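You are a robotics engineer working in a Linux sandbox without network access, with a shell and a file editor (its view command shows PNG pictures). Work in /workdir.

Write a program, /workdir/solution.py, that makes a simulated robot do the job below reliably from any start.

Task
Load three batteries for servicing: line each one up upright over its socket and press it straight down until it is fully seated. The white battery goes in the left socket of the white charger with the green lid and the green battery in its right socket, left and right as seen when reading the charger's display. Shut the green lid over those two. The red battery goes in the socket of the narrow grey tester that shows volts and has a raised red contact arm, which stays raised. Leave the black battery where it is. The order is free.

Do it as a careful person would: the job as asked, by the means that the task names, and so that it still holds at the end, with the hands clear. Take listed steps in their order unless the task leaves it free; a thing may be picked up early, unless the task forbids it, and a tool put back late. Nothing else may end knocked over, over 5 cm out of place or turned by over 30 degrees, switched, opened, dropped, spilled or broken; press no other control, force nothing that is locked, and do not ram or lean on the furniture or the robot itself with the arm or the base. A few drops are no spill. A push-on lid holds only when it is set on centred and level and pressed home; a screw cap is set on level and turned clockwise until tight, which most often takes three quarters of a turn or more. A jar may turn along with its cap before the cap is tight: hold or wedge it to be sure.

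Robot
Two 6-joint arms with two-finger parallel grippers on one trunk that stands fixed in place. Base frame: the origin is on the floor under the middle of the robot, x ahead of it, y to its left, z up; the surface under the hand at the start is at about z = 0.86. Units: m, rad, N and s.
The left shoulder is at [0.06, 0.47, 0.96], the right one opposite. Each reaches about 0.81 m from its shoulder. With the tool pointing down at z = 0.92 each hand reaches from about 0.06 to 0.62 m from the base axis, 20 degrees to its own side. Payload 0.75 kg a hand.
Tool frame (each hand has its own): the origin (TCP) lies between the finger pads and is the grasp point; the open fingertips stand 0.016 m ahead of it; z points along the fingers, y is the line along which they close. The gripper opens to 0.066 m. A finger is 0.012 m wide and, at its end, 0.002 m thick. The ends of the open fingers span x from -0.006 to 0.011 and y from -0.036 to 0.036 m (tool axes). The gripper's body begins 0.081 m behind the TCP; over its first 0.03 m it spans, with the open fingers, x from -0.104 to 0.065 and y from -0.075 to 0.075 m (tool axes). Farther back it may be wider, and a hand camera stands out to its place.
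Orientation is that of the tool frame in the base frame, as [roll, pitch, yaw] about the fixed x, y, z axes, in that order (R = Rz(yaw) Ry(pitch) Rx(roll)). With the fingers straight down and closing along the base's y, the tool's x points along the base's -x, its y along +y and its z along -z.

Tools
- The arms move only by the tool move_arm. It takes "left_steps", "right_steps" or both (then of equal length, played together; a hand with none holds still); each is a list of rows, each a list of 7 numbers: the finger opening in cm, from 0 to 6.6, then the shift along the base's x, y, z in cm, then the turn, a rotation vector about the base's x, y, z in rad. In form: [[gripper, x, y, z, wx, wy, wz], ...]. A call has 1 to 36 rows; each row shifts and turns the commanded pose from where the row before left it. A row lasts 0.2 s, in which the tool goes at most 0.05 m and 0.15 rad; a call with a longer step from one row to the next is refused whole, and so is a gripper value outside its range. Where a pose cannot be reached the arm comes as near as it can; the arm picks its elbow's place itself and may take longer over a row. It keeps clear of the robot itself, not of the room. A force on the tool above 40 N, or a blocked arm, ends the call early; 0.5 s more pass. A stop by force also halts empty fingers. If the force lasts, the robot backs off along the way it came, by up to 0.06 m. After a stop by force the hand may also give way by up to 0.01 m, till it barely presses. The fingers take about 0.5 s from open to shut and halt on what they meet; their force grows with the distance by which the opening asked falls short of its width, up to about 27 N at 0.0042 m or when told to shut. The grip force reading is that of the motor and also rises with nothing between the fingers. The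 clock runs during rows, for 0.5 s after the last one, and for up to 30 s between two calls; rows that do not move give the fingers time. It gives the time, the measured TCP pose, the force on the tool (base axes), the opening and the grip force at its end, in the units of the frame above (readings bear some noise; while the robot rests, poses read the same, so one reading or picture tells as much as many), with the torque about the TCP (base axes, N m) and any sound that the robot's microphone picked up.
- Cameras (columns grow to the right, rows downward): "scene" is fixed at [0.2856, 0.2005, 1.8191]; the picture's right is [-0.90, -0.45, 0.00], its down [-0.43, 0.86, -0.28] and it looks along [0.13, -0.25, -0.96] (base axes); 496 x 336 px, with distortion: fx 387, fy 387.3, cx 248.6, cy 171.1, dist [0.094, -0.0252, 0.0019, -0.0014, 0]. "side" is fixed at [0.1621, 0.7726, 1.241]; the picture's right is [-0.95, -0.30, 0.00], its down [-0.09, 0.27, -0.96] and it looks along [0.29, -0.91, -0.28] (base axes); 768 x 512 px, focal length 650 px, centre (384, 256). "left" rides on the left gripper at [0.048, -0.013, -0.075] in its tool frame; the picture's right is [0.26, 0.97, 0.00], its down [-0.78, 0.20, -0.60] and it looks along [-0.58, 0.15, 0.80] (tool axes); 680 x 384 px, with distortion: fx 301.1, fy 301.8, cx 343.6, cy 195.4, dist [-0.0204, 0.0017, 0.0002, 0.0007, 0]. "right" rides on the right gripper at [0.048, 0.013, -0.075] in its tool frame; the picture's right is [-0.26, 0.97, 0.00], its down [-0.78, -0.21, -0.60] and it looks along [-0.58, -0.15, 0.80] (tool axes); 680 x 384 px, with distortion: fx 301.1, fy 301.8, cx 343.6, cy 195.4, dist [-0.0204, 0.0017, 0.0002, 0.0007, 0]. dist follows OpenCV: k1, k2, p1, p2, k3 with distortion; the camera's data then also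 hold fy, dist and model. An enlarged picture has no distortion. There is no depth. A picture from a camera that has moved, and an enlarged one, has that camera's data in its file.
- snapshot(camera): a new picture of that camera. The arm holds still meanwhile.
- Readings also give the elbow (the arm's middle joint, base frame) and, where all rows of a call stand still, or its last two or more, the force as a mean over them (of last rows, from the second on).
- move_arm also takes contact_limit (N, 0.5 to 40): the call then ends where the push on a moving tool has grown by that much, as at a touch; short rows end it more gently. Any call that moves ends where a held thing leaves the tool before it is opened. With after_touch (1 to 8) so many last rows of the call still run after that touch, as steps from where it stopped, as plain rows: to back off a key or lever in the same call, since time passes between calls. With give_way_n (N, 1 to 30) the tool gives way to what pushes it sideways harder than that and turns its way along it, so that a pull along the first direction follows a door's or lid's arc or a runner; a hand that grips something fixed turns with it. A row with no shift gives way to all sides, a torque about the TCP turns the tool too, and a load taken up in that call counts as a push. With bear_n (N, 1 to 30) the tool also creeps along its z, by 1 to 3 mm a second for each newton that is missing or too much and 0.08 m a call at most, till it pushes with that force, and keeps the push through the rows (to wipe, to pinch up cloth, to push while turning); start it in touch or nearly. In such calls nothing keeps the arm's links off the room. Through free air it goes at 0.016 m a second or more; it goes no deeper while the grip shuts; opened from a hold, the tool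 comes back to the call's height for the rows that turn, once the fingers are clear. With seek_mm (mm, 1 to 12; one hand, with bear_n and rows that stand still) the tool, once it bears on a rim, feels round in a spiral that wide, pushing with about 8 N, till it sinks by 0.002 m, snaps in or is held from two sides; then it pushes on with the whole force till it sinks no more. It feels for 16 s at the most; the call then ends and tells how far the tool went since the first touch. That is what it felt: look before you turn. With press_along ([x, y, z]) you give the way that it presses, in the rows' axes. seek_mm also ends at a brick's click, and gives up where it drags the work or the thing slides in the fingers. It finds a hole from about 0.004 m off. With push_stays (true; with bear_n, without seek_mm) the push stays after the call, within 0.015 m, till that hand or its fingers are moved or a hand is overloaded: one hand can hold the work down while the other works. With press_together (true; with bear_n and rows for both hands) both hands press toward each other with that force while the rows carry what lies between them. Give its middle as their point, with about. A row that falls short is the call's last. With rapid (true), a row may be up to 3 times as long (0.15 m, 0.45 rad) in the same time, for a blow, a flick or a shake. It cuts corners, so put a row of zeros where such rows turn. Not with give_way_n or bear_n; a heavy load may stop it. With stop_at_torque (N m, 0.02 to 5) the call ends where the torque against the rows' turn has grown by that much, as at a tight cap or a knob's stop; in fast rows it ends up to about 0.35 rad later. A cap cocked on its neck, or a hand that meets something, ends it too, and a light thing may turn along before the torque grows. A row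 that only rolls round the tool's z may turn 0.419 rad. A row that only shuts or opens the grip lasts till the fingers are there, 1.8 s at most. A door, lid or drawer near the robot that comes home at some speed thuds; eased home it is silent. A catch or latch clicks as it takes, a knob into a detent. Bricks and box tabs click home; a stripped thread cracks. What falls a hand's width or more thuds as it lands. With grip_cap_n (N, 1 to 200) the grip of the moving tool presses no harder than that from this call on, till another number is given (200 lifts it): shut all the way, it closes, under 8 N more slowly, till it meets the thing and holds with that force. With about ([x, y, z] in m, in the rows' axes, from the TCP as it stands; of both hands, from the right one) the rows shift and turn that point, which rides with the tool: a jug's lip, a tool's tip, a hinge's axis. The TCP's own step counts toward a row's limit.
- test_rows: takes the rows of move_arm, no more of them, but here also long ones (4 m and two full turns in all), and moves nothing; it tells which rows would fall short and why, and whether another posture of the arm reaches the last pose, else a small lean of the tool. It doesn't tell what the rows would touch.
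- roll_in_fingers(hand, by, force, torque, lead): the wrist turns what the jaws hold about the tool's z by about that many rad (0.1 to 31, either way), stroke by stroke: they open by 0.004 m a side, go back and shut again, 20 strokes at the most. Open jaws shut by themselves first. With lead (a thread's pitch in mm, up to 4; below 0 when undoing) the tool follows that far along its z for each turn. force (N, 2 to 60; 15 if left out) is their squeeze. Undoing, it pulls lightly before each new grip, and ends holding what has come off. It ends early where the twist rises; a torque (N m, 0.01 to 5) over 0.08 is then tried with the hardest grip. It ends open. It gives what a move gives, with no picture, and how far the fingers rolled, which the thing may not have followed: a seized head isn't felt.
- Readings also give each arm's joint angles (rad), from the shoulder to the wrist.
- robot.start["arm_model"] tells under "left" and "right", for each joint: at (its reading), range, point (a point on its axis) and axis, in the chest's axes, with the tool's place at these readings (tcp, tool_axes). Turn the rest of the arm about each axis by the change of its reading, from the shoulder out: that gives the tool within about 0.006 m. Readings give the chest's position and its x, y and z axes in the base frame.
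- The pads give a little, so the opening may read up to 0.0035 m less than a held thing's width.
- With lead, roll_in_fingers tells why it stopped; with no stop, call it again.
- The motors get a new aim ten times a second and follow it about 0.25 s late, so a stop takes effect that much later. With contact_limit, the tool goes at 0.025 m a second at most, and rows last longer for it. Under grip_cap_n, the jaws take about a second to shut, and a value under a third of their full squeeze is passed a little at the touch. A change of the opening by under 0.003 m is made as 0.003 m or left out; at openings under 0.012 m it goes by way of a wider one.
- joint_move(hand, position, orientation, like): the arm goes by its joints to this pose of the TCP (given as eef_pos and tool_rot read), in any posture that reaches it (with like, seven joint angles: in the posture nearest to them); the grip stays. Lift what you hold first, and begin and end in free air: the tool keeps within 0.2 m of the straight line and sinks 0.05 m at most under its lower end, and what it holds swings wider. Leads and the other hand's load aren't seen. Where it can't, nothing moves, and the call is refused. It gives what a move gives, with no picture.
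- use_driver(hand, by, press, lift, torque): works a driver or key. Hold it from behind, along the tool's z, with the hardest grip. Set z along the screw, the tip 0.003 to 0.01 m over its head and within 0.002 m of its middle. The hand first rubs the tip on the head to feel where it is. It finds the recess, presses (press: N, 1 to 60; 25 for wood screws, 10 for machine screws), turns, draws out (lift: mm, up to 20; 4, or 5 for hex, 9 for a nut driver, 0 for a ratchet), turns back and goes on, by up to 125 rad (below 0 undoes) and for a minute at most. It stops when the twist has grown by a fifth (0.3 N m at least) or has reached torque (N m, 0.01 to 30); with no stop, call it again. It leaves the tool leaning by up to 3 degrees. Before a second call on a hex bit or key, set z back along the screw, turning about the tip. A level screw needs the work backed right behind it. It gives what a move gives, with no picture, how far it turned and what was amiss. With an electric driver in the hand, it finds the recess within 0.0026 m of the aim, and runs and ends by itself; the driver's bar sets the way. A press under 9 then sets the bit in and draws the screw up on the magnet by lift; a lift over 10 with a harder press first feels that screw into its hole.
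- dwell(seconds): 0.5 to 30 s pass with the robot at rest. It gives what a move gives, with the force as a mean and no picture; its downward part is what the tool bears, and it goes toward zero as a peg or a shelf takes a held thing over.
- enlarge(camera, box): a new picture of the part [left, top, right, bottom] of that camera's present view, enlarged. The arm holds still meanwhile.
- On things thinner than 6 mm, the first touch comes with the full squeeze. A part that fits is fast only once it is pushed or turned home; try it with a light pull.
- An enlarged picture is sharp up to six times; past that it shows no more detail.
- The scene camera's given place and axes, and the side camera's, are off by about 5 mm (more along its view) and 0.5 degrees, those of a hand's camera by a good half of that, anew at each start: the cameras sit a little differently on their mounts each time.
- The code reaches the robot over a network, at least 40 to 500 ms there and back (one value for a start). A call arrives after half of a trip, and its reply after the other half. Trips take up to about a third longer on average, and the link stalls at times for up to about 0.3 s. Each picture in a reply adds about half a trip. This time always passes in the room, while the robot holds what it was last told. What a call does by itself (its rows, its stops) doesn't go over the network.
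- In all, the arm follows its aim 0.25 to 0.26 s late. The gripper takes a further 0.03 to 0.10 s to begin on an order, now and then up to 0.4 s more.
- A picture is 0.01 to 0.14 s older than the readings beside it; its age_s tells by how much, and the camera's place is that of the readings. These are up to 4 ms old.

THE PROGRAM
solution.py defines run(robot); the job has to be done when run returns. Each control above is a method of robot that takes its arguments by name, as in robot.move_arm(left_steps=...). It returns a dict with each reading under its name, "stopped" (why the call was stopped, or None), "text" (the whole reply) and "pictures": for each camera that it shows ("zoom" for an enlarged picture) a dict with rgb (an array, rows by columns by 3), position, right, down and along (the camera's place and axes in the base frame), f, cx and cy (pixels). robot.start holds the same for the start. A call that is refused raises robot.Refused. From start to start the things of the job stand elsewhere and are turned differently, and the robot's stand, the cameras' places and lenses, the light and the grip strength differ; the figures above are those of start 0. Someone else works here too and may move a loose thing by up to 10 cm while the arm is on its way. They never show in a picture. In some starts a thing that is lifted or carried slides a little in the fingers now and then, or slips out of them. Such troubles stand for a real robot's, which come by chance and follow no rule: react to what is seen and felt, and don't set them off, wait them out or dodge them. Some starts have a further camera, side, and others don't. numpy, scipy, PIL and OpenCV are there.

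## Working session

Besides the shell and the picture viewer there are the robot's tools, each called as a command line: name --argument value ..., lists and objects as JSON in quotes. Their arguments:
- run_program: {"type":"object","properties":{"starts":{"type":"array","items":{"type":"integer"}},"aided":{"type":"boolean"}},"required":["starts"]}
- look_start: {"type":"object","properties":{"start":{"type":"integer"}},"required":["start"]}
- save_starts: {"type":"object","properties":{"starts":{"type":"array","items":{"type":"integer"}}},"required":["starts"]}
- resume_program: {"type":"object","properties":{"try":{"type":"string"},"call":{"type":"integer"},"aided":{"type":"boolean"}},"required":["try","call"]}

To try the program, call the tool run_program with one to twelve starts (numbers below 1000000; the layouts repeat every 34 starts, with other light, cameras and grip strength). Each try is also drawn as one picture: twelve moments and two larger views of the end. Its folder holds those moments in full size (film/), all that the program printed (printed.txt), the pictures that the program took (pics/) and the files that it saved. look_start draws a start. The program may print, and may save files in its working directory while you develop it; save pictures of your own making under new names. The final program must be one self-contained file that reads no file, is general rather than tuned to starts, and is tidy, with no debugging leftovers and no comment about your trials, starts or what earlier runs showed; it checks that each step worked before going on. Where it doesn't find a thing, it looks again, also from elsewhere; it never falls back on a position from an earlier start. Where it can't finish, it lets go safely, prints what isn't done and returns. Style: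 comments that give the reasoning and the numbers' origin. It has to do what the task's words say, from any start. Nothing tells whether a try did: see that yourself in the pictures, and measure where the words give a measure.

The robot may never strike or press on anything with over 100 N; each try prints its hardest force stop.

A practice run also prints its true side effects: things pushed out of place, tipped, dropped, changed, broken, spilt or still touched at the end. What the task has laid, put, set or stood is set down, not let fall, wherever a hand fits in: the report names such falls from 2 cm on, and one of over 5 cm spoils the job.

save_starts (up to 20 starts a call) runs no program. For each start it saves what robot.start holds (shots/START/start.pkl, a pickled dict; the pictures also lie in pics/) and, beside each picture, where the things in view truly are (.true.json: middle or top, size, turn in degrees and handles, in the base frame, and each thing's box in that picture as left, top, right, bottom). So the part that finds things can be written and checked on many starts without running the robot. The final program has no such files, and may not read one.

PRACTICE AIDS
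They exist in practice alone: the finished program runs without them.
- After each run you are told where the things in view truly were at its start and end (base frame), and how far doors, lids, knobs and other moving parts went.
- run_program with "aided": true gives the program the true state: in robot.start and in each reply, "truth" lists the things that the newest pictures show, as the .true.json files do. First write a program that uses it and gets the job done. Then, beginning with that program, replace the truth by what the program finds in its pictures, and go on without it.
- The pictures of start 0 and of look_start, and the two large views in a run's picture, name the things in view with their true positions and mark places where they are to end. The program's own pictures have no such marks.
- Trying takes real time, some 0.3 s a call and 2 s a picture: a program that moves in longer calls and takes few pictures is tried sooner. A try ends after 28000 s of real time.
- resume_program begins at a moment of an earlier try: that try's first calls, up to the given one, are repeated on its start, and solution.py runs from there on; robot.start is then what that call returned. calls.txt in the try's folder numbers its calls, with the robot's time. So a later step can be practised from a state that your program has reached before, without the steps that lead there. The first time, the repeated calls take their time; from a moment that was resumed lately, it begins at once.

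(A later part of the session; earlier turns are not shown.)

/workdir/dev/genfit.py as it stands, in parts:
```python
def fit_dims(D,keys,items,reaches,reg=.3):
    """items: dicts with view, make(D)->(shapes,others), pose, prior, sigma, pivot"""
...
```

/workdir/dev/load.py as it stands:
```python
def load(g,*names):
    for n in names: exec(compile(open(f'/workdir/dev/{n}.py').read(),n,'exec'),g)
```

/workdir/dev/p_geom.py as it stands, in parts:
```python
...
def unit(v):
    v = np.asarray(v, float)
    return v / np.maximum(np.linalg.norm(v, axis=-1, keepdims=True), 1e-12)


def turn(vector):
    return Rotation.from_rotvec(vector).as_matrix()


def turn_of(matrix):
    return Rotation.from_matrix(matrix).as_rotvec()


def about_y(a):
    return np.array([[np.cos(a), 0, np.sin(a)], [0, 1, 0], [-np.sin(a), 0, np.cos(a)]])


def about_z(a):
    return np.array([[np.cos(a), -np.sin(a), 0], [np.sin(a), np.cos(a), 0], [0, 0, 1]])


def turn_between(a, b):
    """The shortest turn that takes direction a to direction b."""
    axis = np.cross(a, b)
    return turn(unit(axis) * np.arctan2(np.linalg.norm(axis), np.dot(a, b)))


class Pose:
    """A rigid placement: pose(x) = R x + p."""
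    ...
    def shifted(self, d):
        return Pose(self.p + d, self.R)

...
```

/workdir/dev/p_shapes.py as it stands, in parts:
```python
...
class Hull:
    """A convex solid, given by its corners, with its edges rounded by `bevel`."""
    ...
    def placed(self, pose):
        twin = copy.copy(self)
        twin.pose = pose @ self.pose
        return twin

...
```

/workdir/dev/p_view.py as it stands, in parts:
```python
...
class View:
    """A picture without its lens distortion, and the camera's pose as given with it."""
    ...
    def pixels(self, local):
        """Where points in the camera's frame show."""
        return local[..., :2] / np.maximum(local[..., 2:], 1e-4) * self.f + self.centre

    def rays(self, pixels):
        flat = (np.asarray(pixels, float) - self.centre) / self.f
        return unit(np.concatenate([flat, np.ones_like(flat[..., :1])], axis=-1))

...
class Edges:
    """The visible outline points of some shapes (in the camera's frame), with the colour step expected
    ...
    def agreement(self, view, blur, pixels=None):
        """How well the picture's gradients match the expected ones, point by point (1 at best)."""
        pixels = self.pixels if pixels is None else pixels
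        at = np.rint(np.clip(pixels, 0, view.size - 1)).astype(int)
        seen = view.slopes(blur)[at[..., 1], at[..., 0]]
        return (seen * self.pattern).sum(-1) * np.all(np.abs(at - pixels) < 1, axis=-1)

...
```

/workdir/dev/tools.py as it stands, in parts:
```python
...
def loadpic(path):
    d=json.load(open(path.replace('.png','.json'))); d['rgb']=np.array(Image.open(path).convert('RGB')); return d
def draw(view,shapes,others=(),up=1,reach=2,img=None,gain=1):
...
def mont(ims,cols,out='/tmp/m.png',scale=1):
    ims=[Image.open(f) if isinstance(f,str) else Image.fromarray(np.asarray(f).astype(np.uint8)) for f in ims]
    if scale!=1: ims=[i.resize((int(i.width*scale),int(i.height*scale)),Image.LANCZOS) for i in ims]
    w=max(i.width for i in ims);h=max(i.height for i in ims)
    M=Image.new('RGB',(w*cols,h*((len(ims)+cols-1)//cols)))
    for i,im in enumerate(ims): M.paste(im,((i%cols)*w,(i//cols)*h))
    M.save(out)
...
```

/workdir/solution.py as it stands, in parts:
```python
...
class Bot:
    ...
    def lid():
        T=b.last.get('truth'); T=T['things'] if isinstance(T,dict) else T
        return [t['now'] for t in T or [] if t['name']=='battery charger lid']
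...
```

View /tmp/m.png

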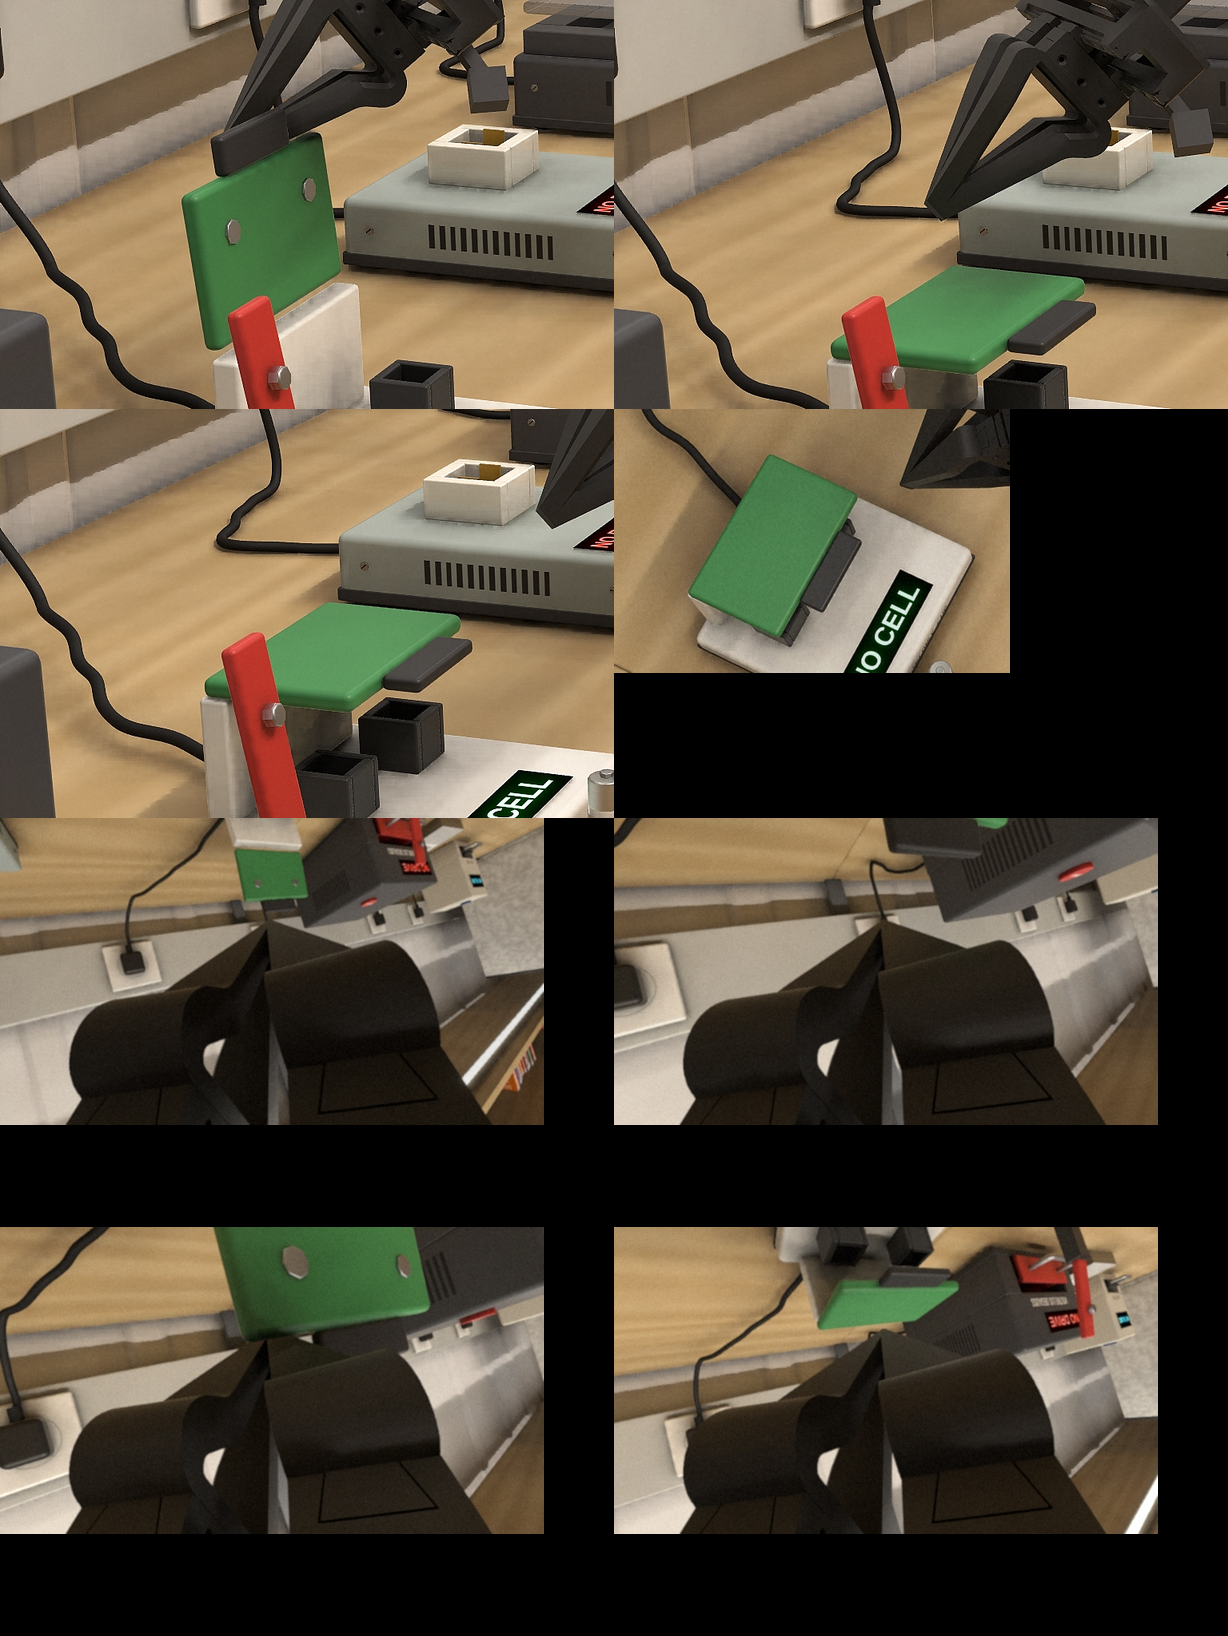

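```bash
cd /workdir
python3 - <<'E'
import sys; sys.path.insert(0,'dev')
from load import load; load(globals(),'p_head','p_geom','tools')
P=[pickle.load(open(f'shots/{s}/start.pkl','rb'))['pictures']['scene'] for s in range(34)]
mont([p['rgb'] for p in P[1:13]],3)
print(np.array([p['position'] for p in P]).round(2).tolist())
E
```

```text
[[0.29, 0.2, 1.82], [0.58, 0.06, 1.85], [0.29, 0.11, 1.85], [0.48, 0.01, 1.81], [0.35, -0.2, 1.83], [0.26, 0.29, 1.8], [0.61, -0.05, 1.83], [0.61, -0.05, 1.79], [0.38, 0.02, 1.82], [0.56, 0.26, 1.83], [0.29, -0.06, 1.84], [0.67, -0.23, 1.76], [0.34, -0.24, 1.79], [0.44, 0.01, 1.82], [0.45, -0.05, 1.85], [0.45, 0.01, 1.86], [0.42, 0.18, 1.83], [0.61, 0.23, 1.79], [0.29, -0.04, 1.82], [0.31, 0.08, 1.86], [0.55, 0.24, 1.78], [0.59, 0.16, 1.81], [0.56, -0.19, 1.8], [0.34, -0.14, 1.84], [0.32, 0.1, 1.84], [0.32, 0.11, 2.19], [0.31, 0.07, 1.86], [0.39, -0.27, 1.79], [0.54, -0.21, 1.8], [0.4, -0.27, 1.79], [0.19, 0.21, 1.91], [0.5, 0.01, 1.84], [0.56, -0.2, 1.79], [0.54, 0.17, 1.79]]
```

View /tmp/m.png

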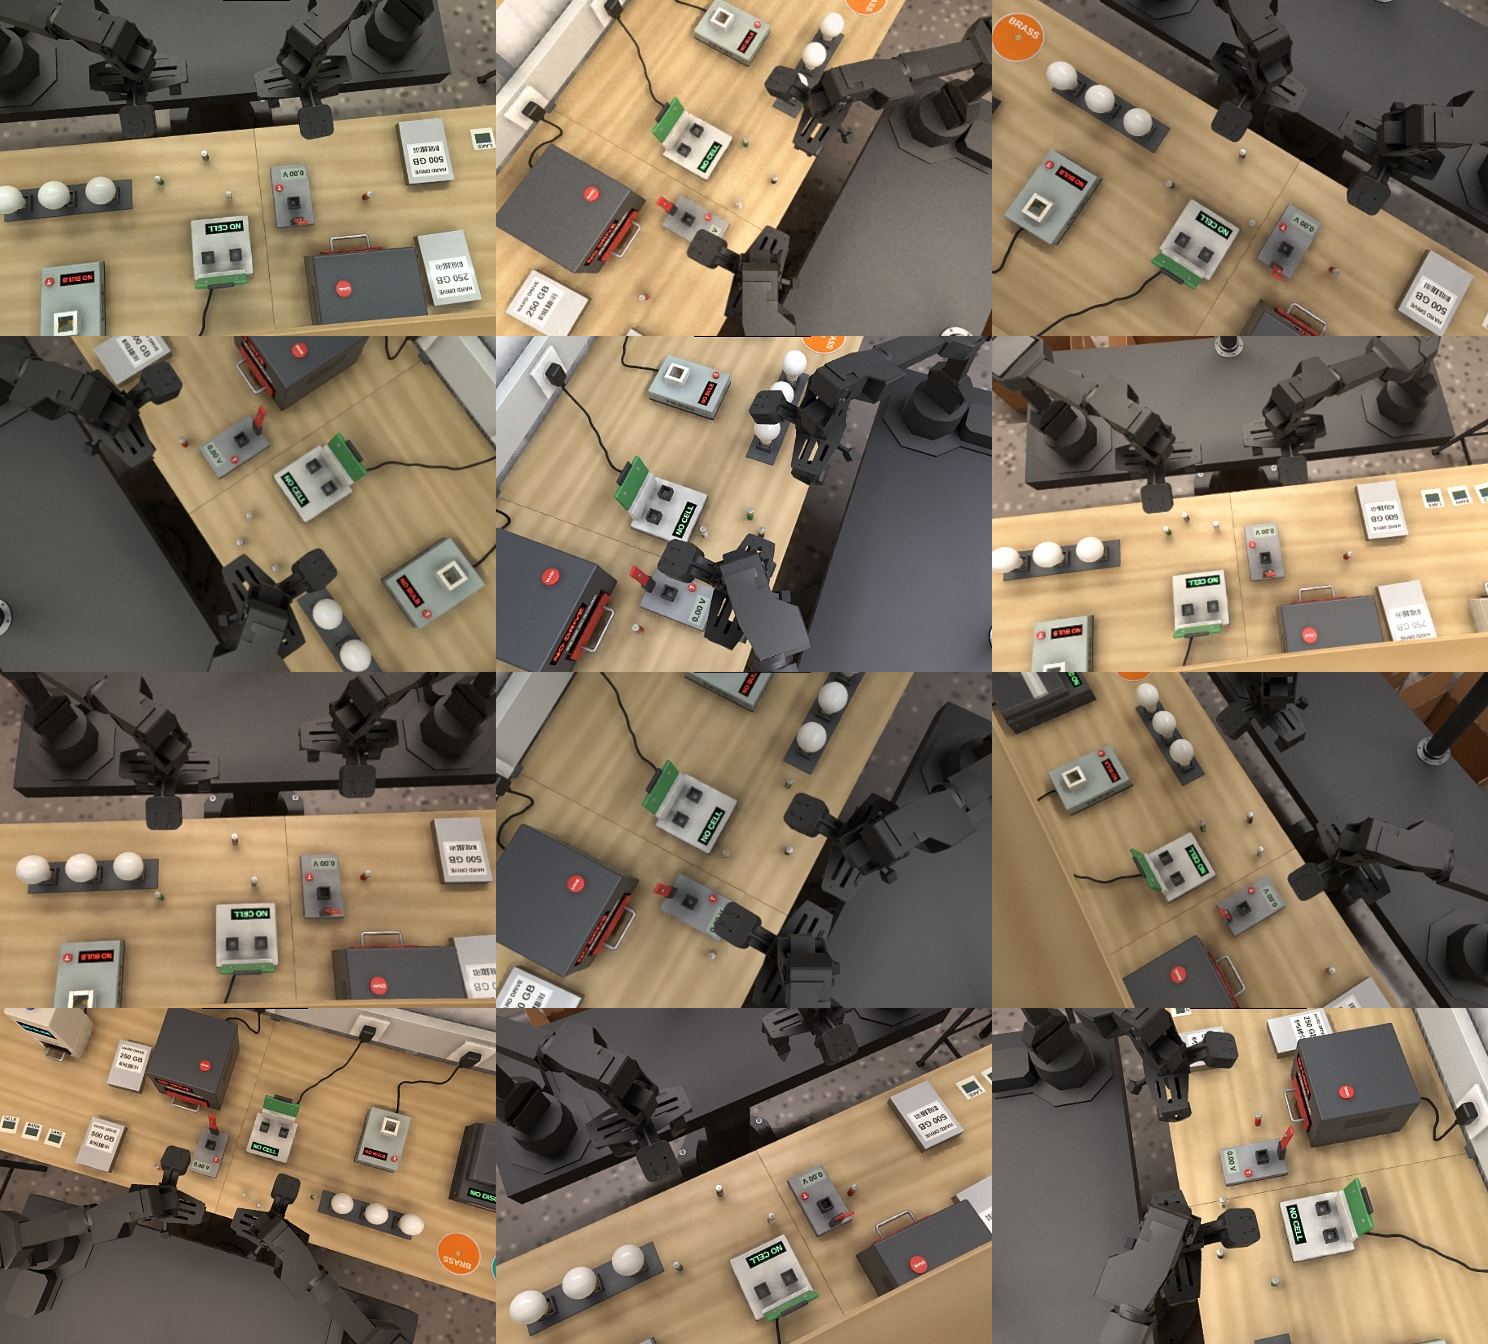

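```bash
cd /workdir; cat > dev/batfit.py <<'E'
import sys; sys.path.insert(0,'/workdir/dev')
from load import load; load(globals(),'p_head','p_geom','p_shapes','p_view','tools','genfit')
WOOD=(175,135,85); RED=(150,35,25); STEEL=(165,158,150); BRASS=(165,130,90)
def model(D):
    g=type('o',(),{k:v/1000 for k,v in D.items()})
    return [Rod(g.r,(g.z0,g.z1),RED),Rod(g.rc,(g.z1,g.z2),BRASS),Rod(g.rd,(g.z2-.0004,g.z2+.0001),STEEL)],[]
D=dict(r=7,z0=1,z1=37,rc=6.9,z2=48.5,rd=6.7)
items=[]
def search(v,p0,rad):
    e=Edges(v,[s.placed(p0) for s in model(D)[0]],spacing=6)
    g=np.arange(-rad,rad+1,2.); sh=np.stack(np.meshgrid(g,g),-1).reshape(-1,2)
    sc=e.agreement(v,3.0,e.pixels[None]+sh[:,None])@e.weight; c=e.pixels.mean(0)
    return Pose(R=turn_between(v.rays(c),v.rays(c+sh[sc.argmax()])))@p0
for f in ['008_zoom','024_left','027_left','029_left','030_zoom']:
    v=View(loadpic(f'runs/006_start0/pics/{f}.png')); p0=search(v,v.given.inv()@Pose([.449,.305,.86]),90)
    items.append(dict(view=v,make=model,pose=p0,prior=p0,sigma=[.002]*3+[.02]*3,pivot=np.array([0,0,.025])))
fit_dims(D,list(D),items,[8,6,4,3,2,2],reg=1)
print(np.array([it['off'] for it in items])*1000)
def crop(it):
    v=it['view']; c=v.pixels(it['pose']([0,0,.025])); up=max(1,int(round(380/(v.f[0]*.05/it['pose'].p[2]))))
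    im=draw(v,[s.placed(it['pose']) for s in model(D)[0]],up=up); c=(c*up).astype(int)
    return np.array(Image.fromarray(im).crop((c[0]-140,c[1]-260,c[0]+140,c[1]+260)))
mont([crop(it) for it in items],5)
E
python3 dev/batfit.py
```

```text
{'r': '7.21(0.02)', 'z0': '1.58(0.54)', 'z1': '36.62(0.52)', 'rc': '6.73(0.11)', 'z2': '47.70(0.50)', 'rd': '6.35(0.06)'} [0.73 0.87 0.82 0.83 0.77]
[[ -0.1025   0.3533   0.473    6.5193   5.9272  -0.0023]
 [  1.7515  -0.5145  -0.2904 -10.1961 -16.3652  -0.0026]
 [  1.3266  -0.3096  -0.2054 -12.3747 -14.9846  -0.0045]
 [  1.5023  -0.8201   0.0103 -15.1249 -14.6806  -0.0079]
 [ -0.0882   0.169    0.1582   7.0924   6.6535  -0.0027]]
```

View /tmp/m.png

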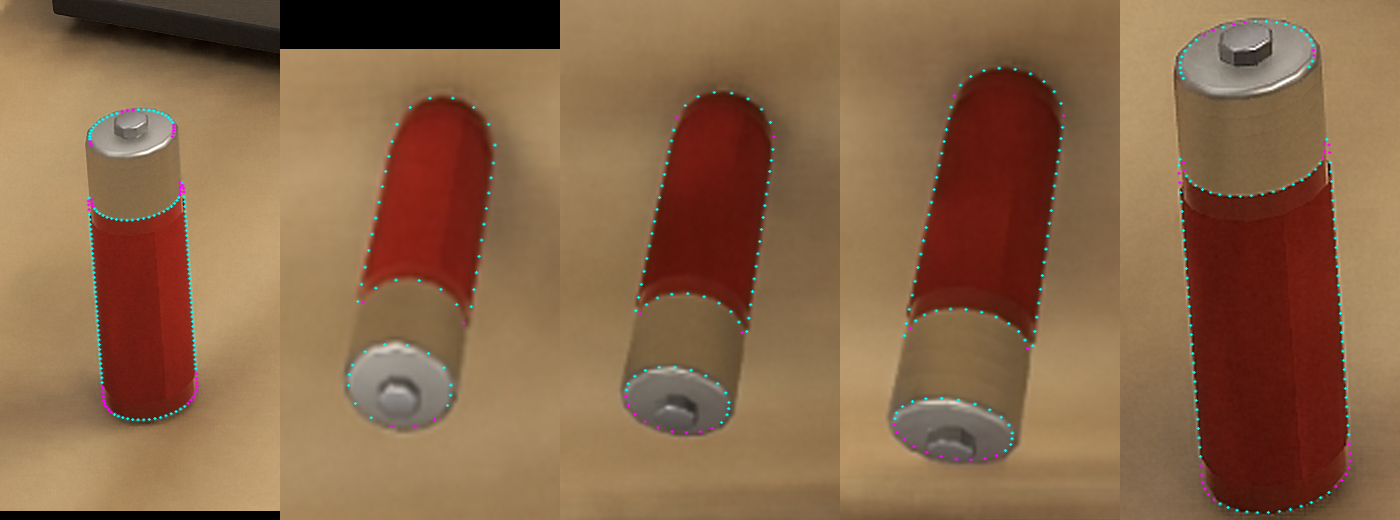

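```bash
cd /workdir; cat > dev/fing3.py <<'E'
import sys; sys.path.insert(0,'/workdir/dev')
from load import load; load(globals(),'p_head','p_geom','p_shapes','p_view','tools','genfit')
WOOD=(175,135,85); DARK=(30,26,22)
def mount(h):
    s=1 if h=='left' else -1
    al=unit([-.5770,.1528*s,.8022]); r=unit([.2560*s,.9667,0]); d=unit(np.cross(al,r)); r=np.cross(d,al)
    return Pose([.048,-.013*s,-.075],np.array([r,d,al]).T)
def fingers(D,gap):
    g=type('o',(),{k:v/1000 for k,v in D.items()}); S=[];O=[]
    for s in(1,-1):
        c=[(x,s*(gap/2+y),z) for xs,ys,z in(((g.xa,g.xb),(g.y0,g.y1),g.zt),((g.xA,g.xB),(g.Y0,g.Y1),-.03)) for x in xs for y in ys]
        S.append(Hull(c,DARK))
        S.append(Rod(g.kr,sorted((s*(gap/2+g.ky0),s*(gap/2+g.ky1))),DARK,pose=Pose([g.kx,0,g.kz],turn([-np.pi/2,0,0]))))
        O.append(box((-.02,.022),sorted((s*(gap/2+.003),s*(gap/2+.024))),(-.07,-.03),DARK))
    return S,O
D=dict(xa=-1.4,xb=8.4,y0=0,y1=1.55,zt=16.2,xA=-14.6,xB=17.7,Y0=2,Y1=22,kr=8,kx=19,kz=-34,ky0=3,ky1=25)
def search(v,S,O,p0):
    e=Edges(v,[s.placed(p0) for s in S],[s.placed(p0) for s in O],spacing=8)
    g=np.arange(-5,5.1,1)/1000; sh=np.array(list(itertools.product(g,g,g)))
    sc=e.agreement(v,3.0,v.pixels(e.points[None]+sh[:,None]))@e.weight
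    return p0.shifted(sh[sc.argmax()])
items=[]
for s in range(0,20):
    d=pickle.load(open(f'shots/{s}/start.pkl','rb'))
    for h in('left','right'):
        v=View(d['pictures'][h]); p0=mount(h).inv()
        items.append(dict(view=v,make=lambda D:fingers(D,.066),pose=p0,prior=p0,sigma=[.002]*3+[.005]*3,pivot=mount(h).p))
for f,h,gap in(('runs/008_start0/pics/096_left.png','left',.0303),('runs/009_start0/pics/004_right.png','right',.0),('runs/006_start0/pics/033_left.png','left',.0135)):
    items.append(dict(view=View(loadpic(f)),make=lambda D,gap=gap:fingers(D,gap),pose=mount(h).inv(),prior=mount(h).inv(),sigma=[.002]*3+[.005]*3,pivot=mount(h).p))
for rnd in range(2):
    for it in items: it['pose']=search(it['view'],*it['make'](D),it['prior'])
    fit_dims(D,[k for k in D if k not in('zt','ky0')],items,[20,12,8,6,4,3,2,2] if rnd==0 else [6,4,3,2,2],reg=3)
off=np.array([it['off'] for it in items]); print(off.mean(0)*1000,off.std(0)*1000); print(off[[0,-3,-1,1,-2]]*1000)
def dr(it):
    S,O=it['make'](D); return draw(it['view'],[s.placed(it['pose']) for s in S],[s.placed(it['pose']) for s in O],gain=1.7)
mont([dr(items[i]) for i in(0,7,10,-3,-2,-1)],2)
E
python3 dev/fing3.py
```

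```text
{'xa': '-1.13(0.22)', 'xb': '8.70(0.21)', 'y0': '-0.26(0.07)', 'y1': '1.59(0.17)', 'xA': '-17.65(0.25)', 'xB': '16.74(0.22)', 'Y0': '4.30(0.10)', 'Y1': '26.49(0.38)', 'kr': '8.09(0.27)', 'kx': '19.44(0.28)', 'kz': '-36.51(0.27)', 'ky1': '23.83(0.22)'} [0.72 0.75 0.76 0.59 0.72 0.75 0.73 0.58 0.77 0.73 0.74 0.66 0.74 0.76 0.73 0.71 0.75 0.75 0.72 0.47 0.71 0.73 0.77 0.68 0.69 0.71 0.79 0.71 0.79 0.71 0.71 0.74 0.75 0.69 0.78 0.55 0.7  0.57 0.71
 0.73 0.4  0.16 0.38]
{'xa': '-1.51(0.22)', 'xb': '8.41(0.22)', 'y0': '0.00(0.08)', 'y1': '1.81(0.16)', 'xA': '-18.00(0.25)', 'xB': '16.80(0.23)', 'Y0': '4.55(0.11)', 'Y1': '25.51(0.41)', 'kr': '8.23(0.32)', 'kx': '19.47(0.31)', 'kz': '-39.01(0.29)', 'ky1': '23.39(0.26)'} [0.77 0.74 0.78 0.68 0.78 0.76 0.78 0.54 0.81 0.75 0.75 0.65 0.76 0.79 0.76 0.75 0.78 0.79 0.74 0.73 0.75 0.76 0.79 0.69 0.72 0.66 0.78 0.73 0.58 0.75 0.73 0.76 0.72 0.52 0.79 0.6  0.68 0.72 0.74
 0.66 0.27 0.38 0.33]
[-0.0116  0.264  -0.084  -0.0649 -0.0381 -0.1948] [2.3718 1.9424 2.9452 2.3284 7.482  2.3332]
[[  1.2904   1.571    2.6897  -0.4424   3.8117  -2.5101]
 [  0.2844  -0.1059   7.5791  -0.2552 -10.1408  -6.0526]
 [ -0.5536   2.4086   6.4112   5.0194   3.2709   1.0748]
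 [  0.786   -0.0195   2.0199  -0.0732  -7.2634  -3.0985]
 [ -1.3289  -4.9946  -3.5235   5.2632   6.5936   3.5256]]
```

View /tmp/m.png

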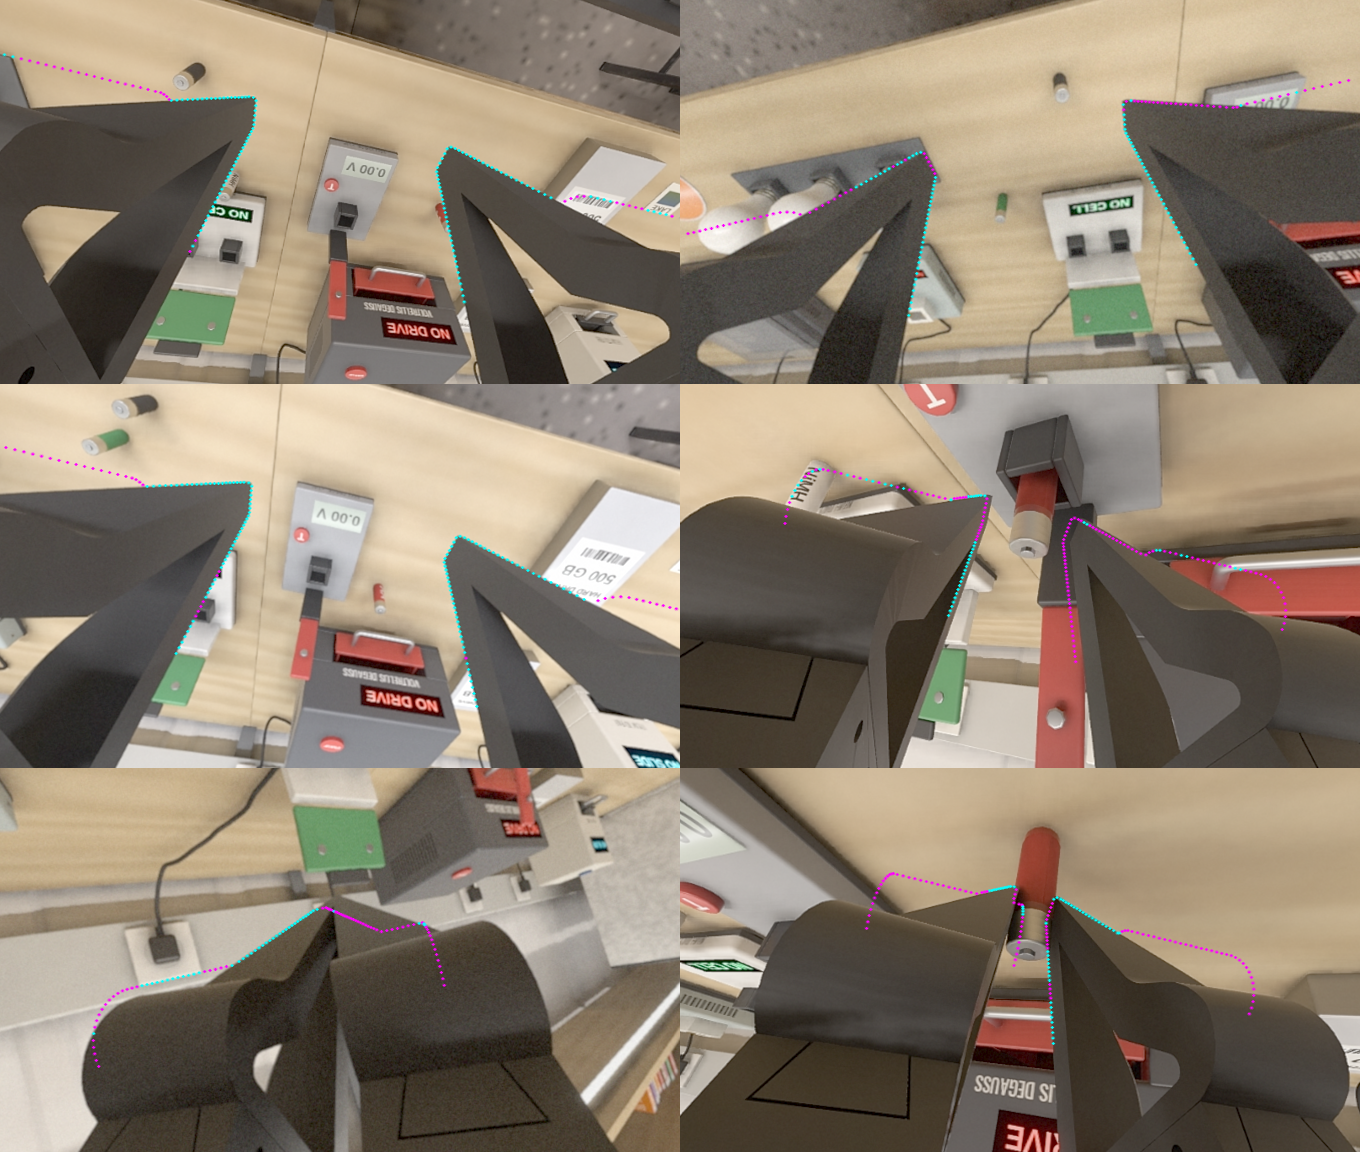

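```bash
cd /workdir; sed -i "s/^D=dict(xa.*/D=dict(xa=-3,xb=8,y0=1,y1=3,zt=18,xA=-18,xB=17,Y0=4.5,Y1=25,kr=8,kx=19,kz=-48,ky0=3,ky1=27)/; s/not in('zt','ky0')/not in('y0','ky0')/; s/,.0135))/,.0122))/; s/(-.07,-.03),DARK/(-.07,-.045),DARK/" dev/fing3.py; python3 dev/fing3.py
```

```text
{'xa': '-2.91(0.21)', 'xb': '7.38(0.21)', 'y1': '2.79(0.12)', 'zt': '20.13(0.09)', 'xA': '-20.02(0.22)', 'xB': '17.39(0.20)', 'Y0': '5.54(0.07)', 'Y1': '24.89(0.15)', 'kr': '9.99(0.08)', 'kx': '18.24(0.21)', 'kz': '-49.92(0.17)', 'ky1': '27.32(0.15)'} [0.82 0.81 0.82 0.78 0.81 0.77 0.78 0.79 0.79 0.79 0.61 0.75 0.81 0.76 0.83 0.76 0.83 0.8  0.83 0.76 0.82 0.78 0.81 0.76 0.85 0.79 0.81 0.83 0.76 0.78 0.81 0.78 0.77 0.76 0.81 0.77 0.8  0.79 0.83
 0.78 0.57 0.51 0.54]
{'xa': '-2.90(0.21)', 'xb': '7.39(0.21)', 'y1': '2.77(0.12)', 'zt': '20.42(0.09)', 'xA': '-20.45(0.22)', 'xB': '17.49(0.20)', 'Y0': '5.72(0.07)', 'Y1': '24.87(0.13)', 'kr': '9.85(0.08)', 'kx': '17.71(0.21)', 'kz': '-48.78(0.17)', 'ky1': '27.37(0.14)'} [0.85 0.83 0.82 0.79 0.79 0.7  0.79 0.8  0.8  0.8  0.8  0.75 0.63 0.77 0.84 0.77 0.83 0.81 0.83 0.75 0.84 0.8  0.81 0.77 0.87 0.8  0.82 0.83 0.62 0.79 0.83 0.77 0.77 0.77 0.82 0.76 0.8  0.8  0.83
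 0.78 0.58 0.5  0.56]
[-0.0121  0.4077 -1.5037 -0.5445 -0.4786  0.1021] [2.0956 1.9    2.7493 2.6914 3.077  3.2456]
[[ 1.1162  2.0332  0.8978 -1.0727  6.5837 -0.741 ]
 [ 0.6403  2.1722  1.9944 -7.4054  6.1897  1.4154]
 [ 0.2189  1.6892  2.3572  3.6651  3.5783 -7.8783]
 [ 0.4711 -0.2768  0.3781  0.4865 -4.0879 -2.5544]
 [-2.0925 -0.1485  2.828   4.0739 -0.9361  9.8256]]
```

View /tmp/m.png

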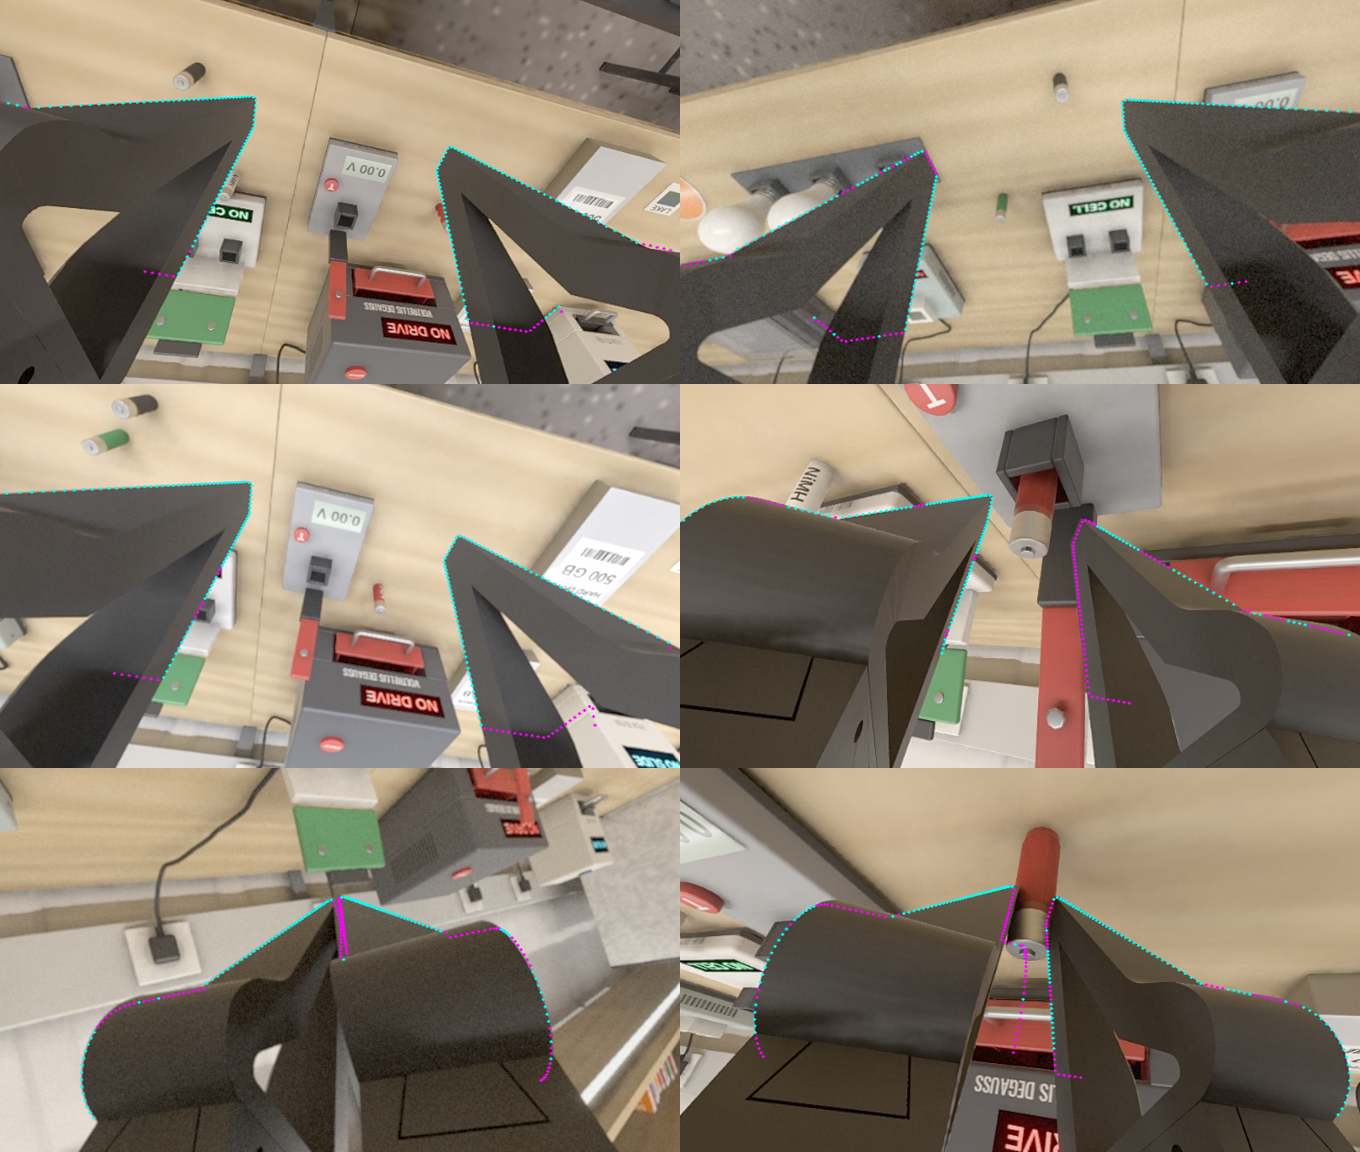

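```bash
cd /workdir; cat > dev/p_things.py <<'E'
# ----------------------------------------------------------------------------------------------
# The things of the job. Sizes are measured on enlarged pictures; colours are as they show when
# the bench shows as WOOD.
# ----------------------------------------------------------------------------------------------
BENCH = 0.86  # the height of the bench, as the task gives it
WOOD, DARK, STEEL = (175, 135, 85), (38, 34, 31), (165, 158, 150)
SLEEVES = {"white": (190, 178, 162), "green": (52, 100, 42), "red": (150, 35, 25), "black": (35, 31, 27)}
CELL_RADIUS, CELL_LENGTH = 0.007, 0.050
FLOOR, RIM = 0.022, 0.044  # a socket's floor and rim over the bench; its 18 mm leave 2 mm a side
HINGE, LID_OPEN = np.array([0.062, 0.0, 0.076]), np.radians(100)

# A device's x runs from its display to its hinge, so whoever reads the display has +y on the left.
SOCKETS = {"white": ("charger", np.array([0.02, 0.03, FLOOR])),
           "green": ("charger", np.array([0.02, -0.03, FLOOR])),
           "red": ("tester", np.array([0.02, 0.0, FLOOR]))}


def mm(*values):
    return np.array(values, float) / 1000


def battery_shapes(colour):
    """Body, label, cap (a metal that looks much like the bench) and top; z rises from the foot."""
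    sleeve = SLEEVES[colour]
    return [Rod(0.0068, mm(0.4, 36.2), sleeve), Rod(0.00725, mm(3, 33), sleeve),
            Rod(0.00675, mm(36.2, 47.3), WOOD), Rod(0.0065, mm(47.3, 47.7), STEEL, weight=0.5)]


def socket_shape(colour):
    return box(mm(-12.9, 12.9), mm(-12.9, 12.9), (0, RIM - FLOOR), DARK, 0.0008, pose=Pose(SOCKETS[colour][1]))


def lid_shapes(angle):
    hinge = Pose(HINGE, about_y(angle) @ about_z(np.pi))
    return [box(mm(0.7, 62.2), mm(-49.6, 49.6), mm(-3.1, 4.3), SLEEVES["green"], 0.002, 0.5, hinge),
            box(mm(62, 78.3), mm(-24.8, 24.8), mm(-1.9, 3.4), DARK, 0.0015, 0.5, hinge)]


def charger_shapes(lid=LID_OPEN):
    """Sockets, case, plinth (its shadow blurs its outline), hinge wall, display and lid."""
    return [socket_shape("white"), socket_shape("green"),
            box(mm(-65, 65), mm(-65, 65), mm(5.6, 22), (195, 182, 168), 0.0048),
            box(mm(-65, 65), mm(-65, 65), mm(2, 9.8), DARK, 0.001, 0.3),
            box(mm(51.5, 64), mm(-49.3, 49.3), mm(20, 73.2), (170, 160, 150), 0.002),
            box(mm(-53.3, -30), mm(-32.4, 51.2), mm(21.9, 22.4), (8, 14, 6)), *lid_shapes(lid)]


def tester_shapes():
    """Socket, case, plinth, post, display, contact arm and test button."""
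    hinge = Pose(mm(62, 0, 79), about_y(LID_OPEN) @ about_z(np.pi))
    return [socket_shape("red"), box(mm(-70, 70), mm(-42.4, 42.4), mm(5.6, 22), (118, 108, 102), 0.0024),
            box(mm(-70, 70), mm(-43, 43), mm(2, 9.8), DARK, 0.001, 0.3),
            box(mm(56.1, 67.9), mm(-11.8, 11.8), mm(22, 75.7), DARK, 0.0015),
            box(mm(-60.8, -34.9), mm(-20.2, 42.3), mm(21.9, 22.4), (160, 160, 130)),
            box(mm(-3.7, 66.9), mm(-9.8, 9.8), mm(-2.5, 2.8), SLEEVES["red"], 0.0015, 0.5, hinge),
            Rod(0.0087, mm(22, 27.5), SLEEVES["red"], pose=Pose(mm(-18, -28, 0)))]


def finger_shapes(gap):
    """Each finger's wedge, knuckle and root in the tool's frame, for that reading of the gap."""
    shapes = []
    for side in (1, -1):
        def across(*span):
            return sorted(side * (gap / 2 + mm(*span)))
        wedge = [*itertools.product(mm(-2.9, 7.4), across(1, 2.8), [0.020]),
                 *itertools.product(mm(-20.5, 17.5), across(5.7, 24.9), [-0.030])]
        shapes += [Hull(wedge, DARK),
                   Rod(0.0099, across(6, 27.4), DARK, 0.0, Pose(mm(17.7, 0, -48.8), turn([-np.pi / 2, 0, 0]))),
                   box(mm(-21, 20), across(6, 25), mm(-81, -29), DARK, weight=0.0)]
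    return shapes


def placed(shapes, pose):
    return [shape.placed(pose) for shape in shapes]


class Thing:
    """Shapes and where they stand on the bench (None while that isn't known)."""

    def __init__(self, shapes):
        self.shapes, self.pose = shapes, None

    def solids(self):
        return placed(self.shapes, self.pose) if self.pose else []
E
cat > dev/p_hand.py <<'E'
# ----------------------------------------------------------------------------------------------
# Arms
# ----------------------------------------------------------------------------------------------
UPPER_ARM, FOREARM, WRIST_TO_TCP = 0.3059, 0.300, 0.200  # from the arm model's joint points


class Setback(Exception):
    """A step did not work out; the hands retire and the bench is surveyed anew."""


def tool_axes(heading, tilt):
    """The tool's orientation with level jaws, leaning by `tilt` from straight down toward `heading`."""
    return about_z(heading) @ about_y(-tilt) @ np.diag([-1.0, 1.0, -1.0])


def between(a, b, shares):
    twist = turn_of(b.R @ a.R.T)
    return [Pose(a.p + s * (b.p - a.p), turn(s * twist) @ a.R) for s in shares]


def way(a, b, step):
    """Poses from a (left out) to b, at most `step` metres and 3 * step radians apart."""
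    length = max(np.linalg.norm(b.p - a.p), np.linalg.norm(turn_of(b.R @ a.R.T)) / 3)
    count = max(1, int(np.ceil(length / step)))
    return between(a, b, np.arange(1, count + 1) / count)


class Hand:
    """One arm. Its readings are degrees and millimetres off the truth, so every pose here is the read
    one corrected by `shift` and `skew`, which the hand's camera keeps up to date."""

    def __init__(self, robot, readings, name):
        self.robot, self.readings, self.name = robot, readings, name
        side = 1 if name == "left" else -1
        self.shoulder = np.array([0.06, 0.47 * side, 0.96])
        along, right = unit([-0.577, 0.1528 * side, 0.8022]), unit([0.256 * side, 0.9667, 0])
        self.mount = Pose([0.048, -0.013 * side, -0.075], np.c_[right, np.cross(along, right), along])
        # Parked, the hand hangs over the robot's own base, where it hides none of the bench.
        self.parking = Pose([0.11, 0.2 * side, 1.12], tool_axes(-1.3 * side, 0))
        self.shift, self.skew, self.calibrated = np.zeros(3), np.eye(3), False
        self.opening = self.read("finger_gap")
        self.held = None  # the pose, in the tool's frame, of the battery between the fingers

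    def read(self, key):
        return np.array(self.readings[f"{self.name}_{key}"], float)

    def pose(self):
        return Pose(self.read("eef_pos") + self.shift,
                    Rotation.from_euler("xyz", self.read("tool_rot")).as_matrix() @ self.skew)

    def camera(self):
        return self.pose() @ self.mount

    def correct(self, camera):
        """Take the camera's pose as a picture has shown it."""
        now, true = self.pose(), camera @ self.mount.inv()
        self.shift, self.skew = self.shift + true.p - now.p, self.skew @ now.R.T @ true.R

    def bearing(self, point):
        return np.arctan2(*(point - self.shoulder)[1::-1])

    def posture(self, pose):
        """For a tool pose: the wrist's distance from the shoulder, and the wrist's three angles."""
        R = pose.R @ self.skew.T
        wrist = pose.p - self.shift - WRIST_TO_TCP * R[:, 2] - self.shoulder
        span = np.linalg.norm(wrist)
        droop = np.arccos(np.clip((span ** 2 + FOREARM ** 2 - UPPER_ARM ** 2) / (2 * span * FOREARM), -1, 1))
        forearm = about_z(np.arctan2(wrist[1], wrist[0])) @ about_y(np.arccos(wrist[2] / span) + droop)
        M = forearm.T @ R
        return span, np.arctan2(M[1, 2], M[0, 2]), np.arccos(np.clip(M[2, 2], -1, 1)), np.arctan2(M[2, 1], -M[2, 0])

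    def call(self, control, **arguments):
        reply = getattr(self.robot, control)(**arguments)
        self.readings.update(reply)
        return reply

    def follow(self, poses, still=1):
        """Play rows through these poses, counted from where the hand is; False if they were cut short."""
        poses = [self.pose(), *poses]
        grip = float(np.clip(100 * self.opening, 0, 6.6))
        rows = [[grip, *(100 * (b.p - a.p)).tolist(), *turn_of(b.R @ a.R.T).tolist()]
                for a, b in zip(poses, poses[1:])] + [[grip, 0, 0, 0, 0, 0, 0]] * still
        for first in range(0, len(rows), 36):
            reply = self.call("move_arm", **{f"{self.name}_steps": rows[first:first + 36]})
            if reply["stopped"] or any("out of reach" in key for key in reply):
                return False
        return True

    def glide(self, target, step=0.01):
        return self.follow(way(self.pose(), target, step))

    def settle(self, target, near, step=0.01, tries=8):
        """Go until the readings are within `near` of the target. Friction only ever leaves the joints
        short of their aim, so asking again for what is missing closes in from one side."""
        for _ in range(tries):
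            now = self.pose()
            if np.all(np.abs(target.p - now.p) <= near) and np.linalg.norm(turn_of(target.R @ now.R.T)) < 0.03:
                return True
            self.glide(target, step)
        return False

    def set_fingers(self, opening):
        self.opening = opening
        self.follow([], still=4)

    def look(self, box=None):
        return take(self.robot, self.name, box)


def take(robot, camera, box=None):
    reply = robot.snapshot(camera=camera) if box is None else robot.enlarge(camera=camera, box=[int(n) for n in box])
    return View(reply["pictures"][camera if box is None else "zoom"])
E
cat > dev/x3.py <<'E'
import pickle
np.set_printoptions(precision=1,suppress=True,linewidth=200)
def truths(robot):
    T=robot.start['truth']; T=T['things'] if isinstance(T,dict) else T
    g=lambda n:[np.array(t.get('centre',t.get('top'))) for t in T if t['name']==n]
    c=g('battery charger')[0]; return c,g('rechargeable battery')+g('alkaline battery')
def run(robot):
    R=dict(robot.start); H={n:Hand(robot,R,n) for n in('left','right')}; log=[]
    c,bats=truths(robot)
    for h in H.values(): h.glide(h.parking,.04)
    v=take(robot,'scene')
    for b in bats:
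        u=v.pixels(v.given.inv()(b)); half=v.size/8; u=np.clip(u,half,v.size-half); take(robot,'scene',[*(u-half),*(u+half)])
    for h,d in((H['left'],c+[-.1,.17,0]),(H['right'],c)):
        d=np.r_[d[:2],BENCH]; a=h.bearing(d)*.6
        P=Pose(d+about_z(a)@[-.135,0,.21],tool_axes(a,.26)); h.glide(P,.04); h.look(); log.append((h.name,'look',h.pose().p,h.pose().R))
        if h.name=='right':
            w=d+[.02,.03,0]; a=h.bearing(w); Rr=tool_axes(a,np.radians(42 if c[1]<-.01 else 46))
            for k,(back,z) in enumerate([(.04,.975),(0,.96),(.002,.957),(-.001,.955)]):
                P=Pose(w*[1,1,0]+about_z(a)@[-back,.001*k,z],Rr)
                for i in range(6):
                    ok=h.glide(P if i<2 and k<2 else Pose(P.p,h.pose().R),.02); n=h.pose()
                    print(k,i,ok,about_z(-a)@(n.p-P.p)*1000,np.degrees(turn_of(n.R@P.R.T)),h.read('contact_force')[2])
                if k<2: h.look(); log.append((h.name,'hover',h.pose().p,h.pose().R))
            h.glide(h.pose().shifted([-.05,-.04,.12]),.03)
        h.glide(h.parking,.04)
    pickle.dump(log,open('log.pkl','wb'))
E
cat > dev/build.sh <<'E'
#!/bin/bash
cd /workdir/dev; python3 - "$@" <<'P'
import sys
open('/workdir/solution.py','w').write('\n\n'.join(open(f'{n}.py').read().rstrip('\n')+'\n' for n in sys.argv[1:]))
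P
E
chmod +x dev/build.sh; dev/build.sh p_head p_geom p_shapes p_view p_things p_hand x3; python3 -c "import solution"
```

```text
(no output)
```

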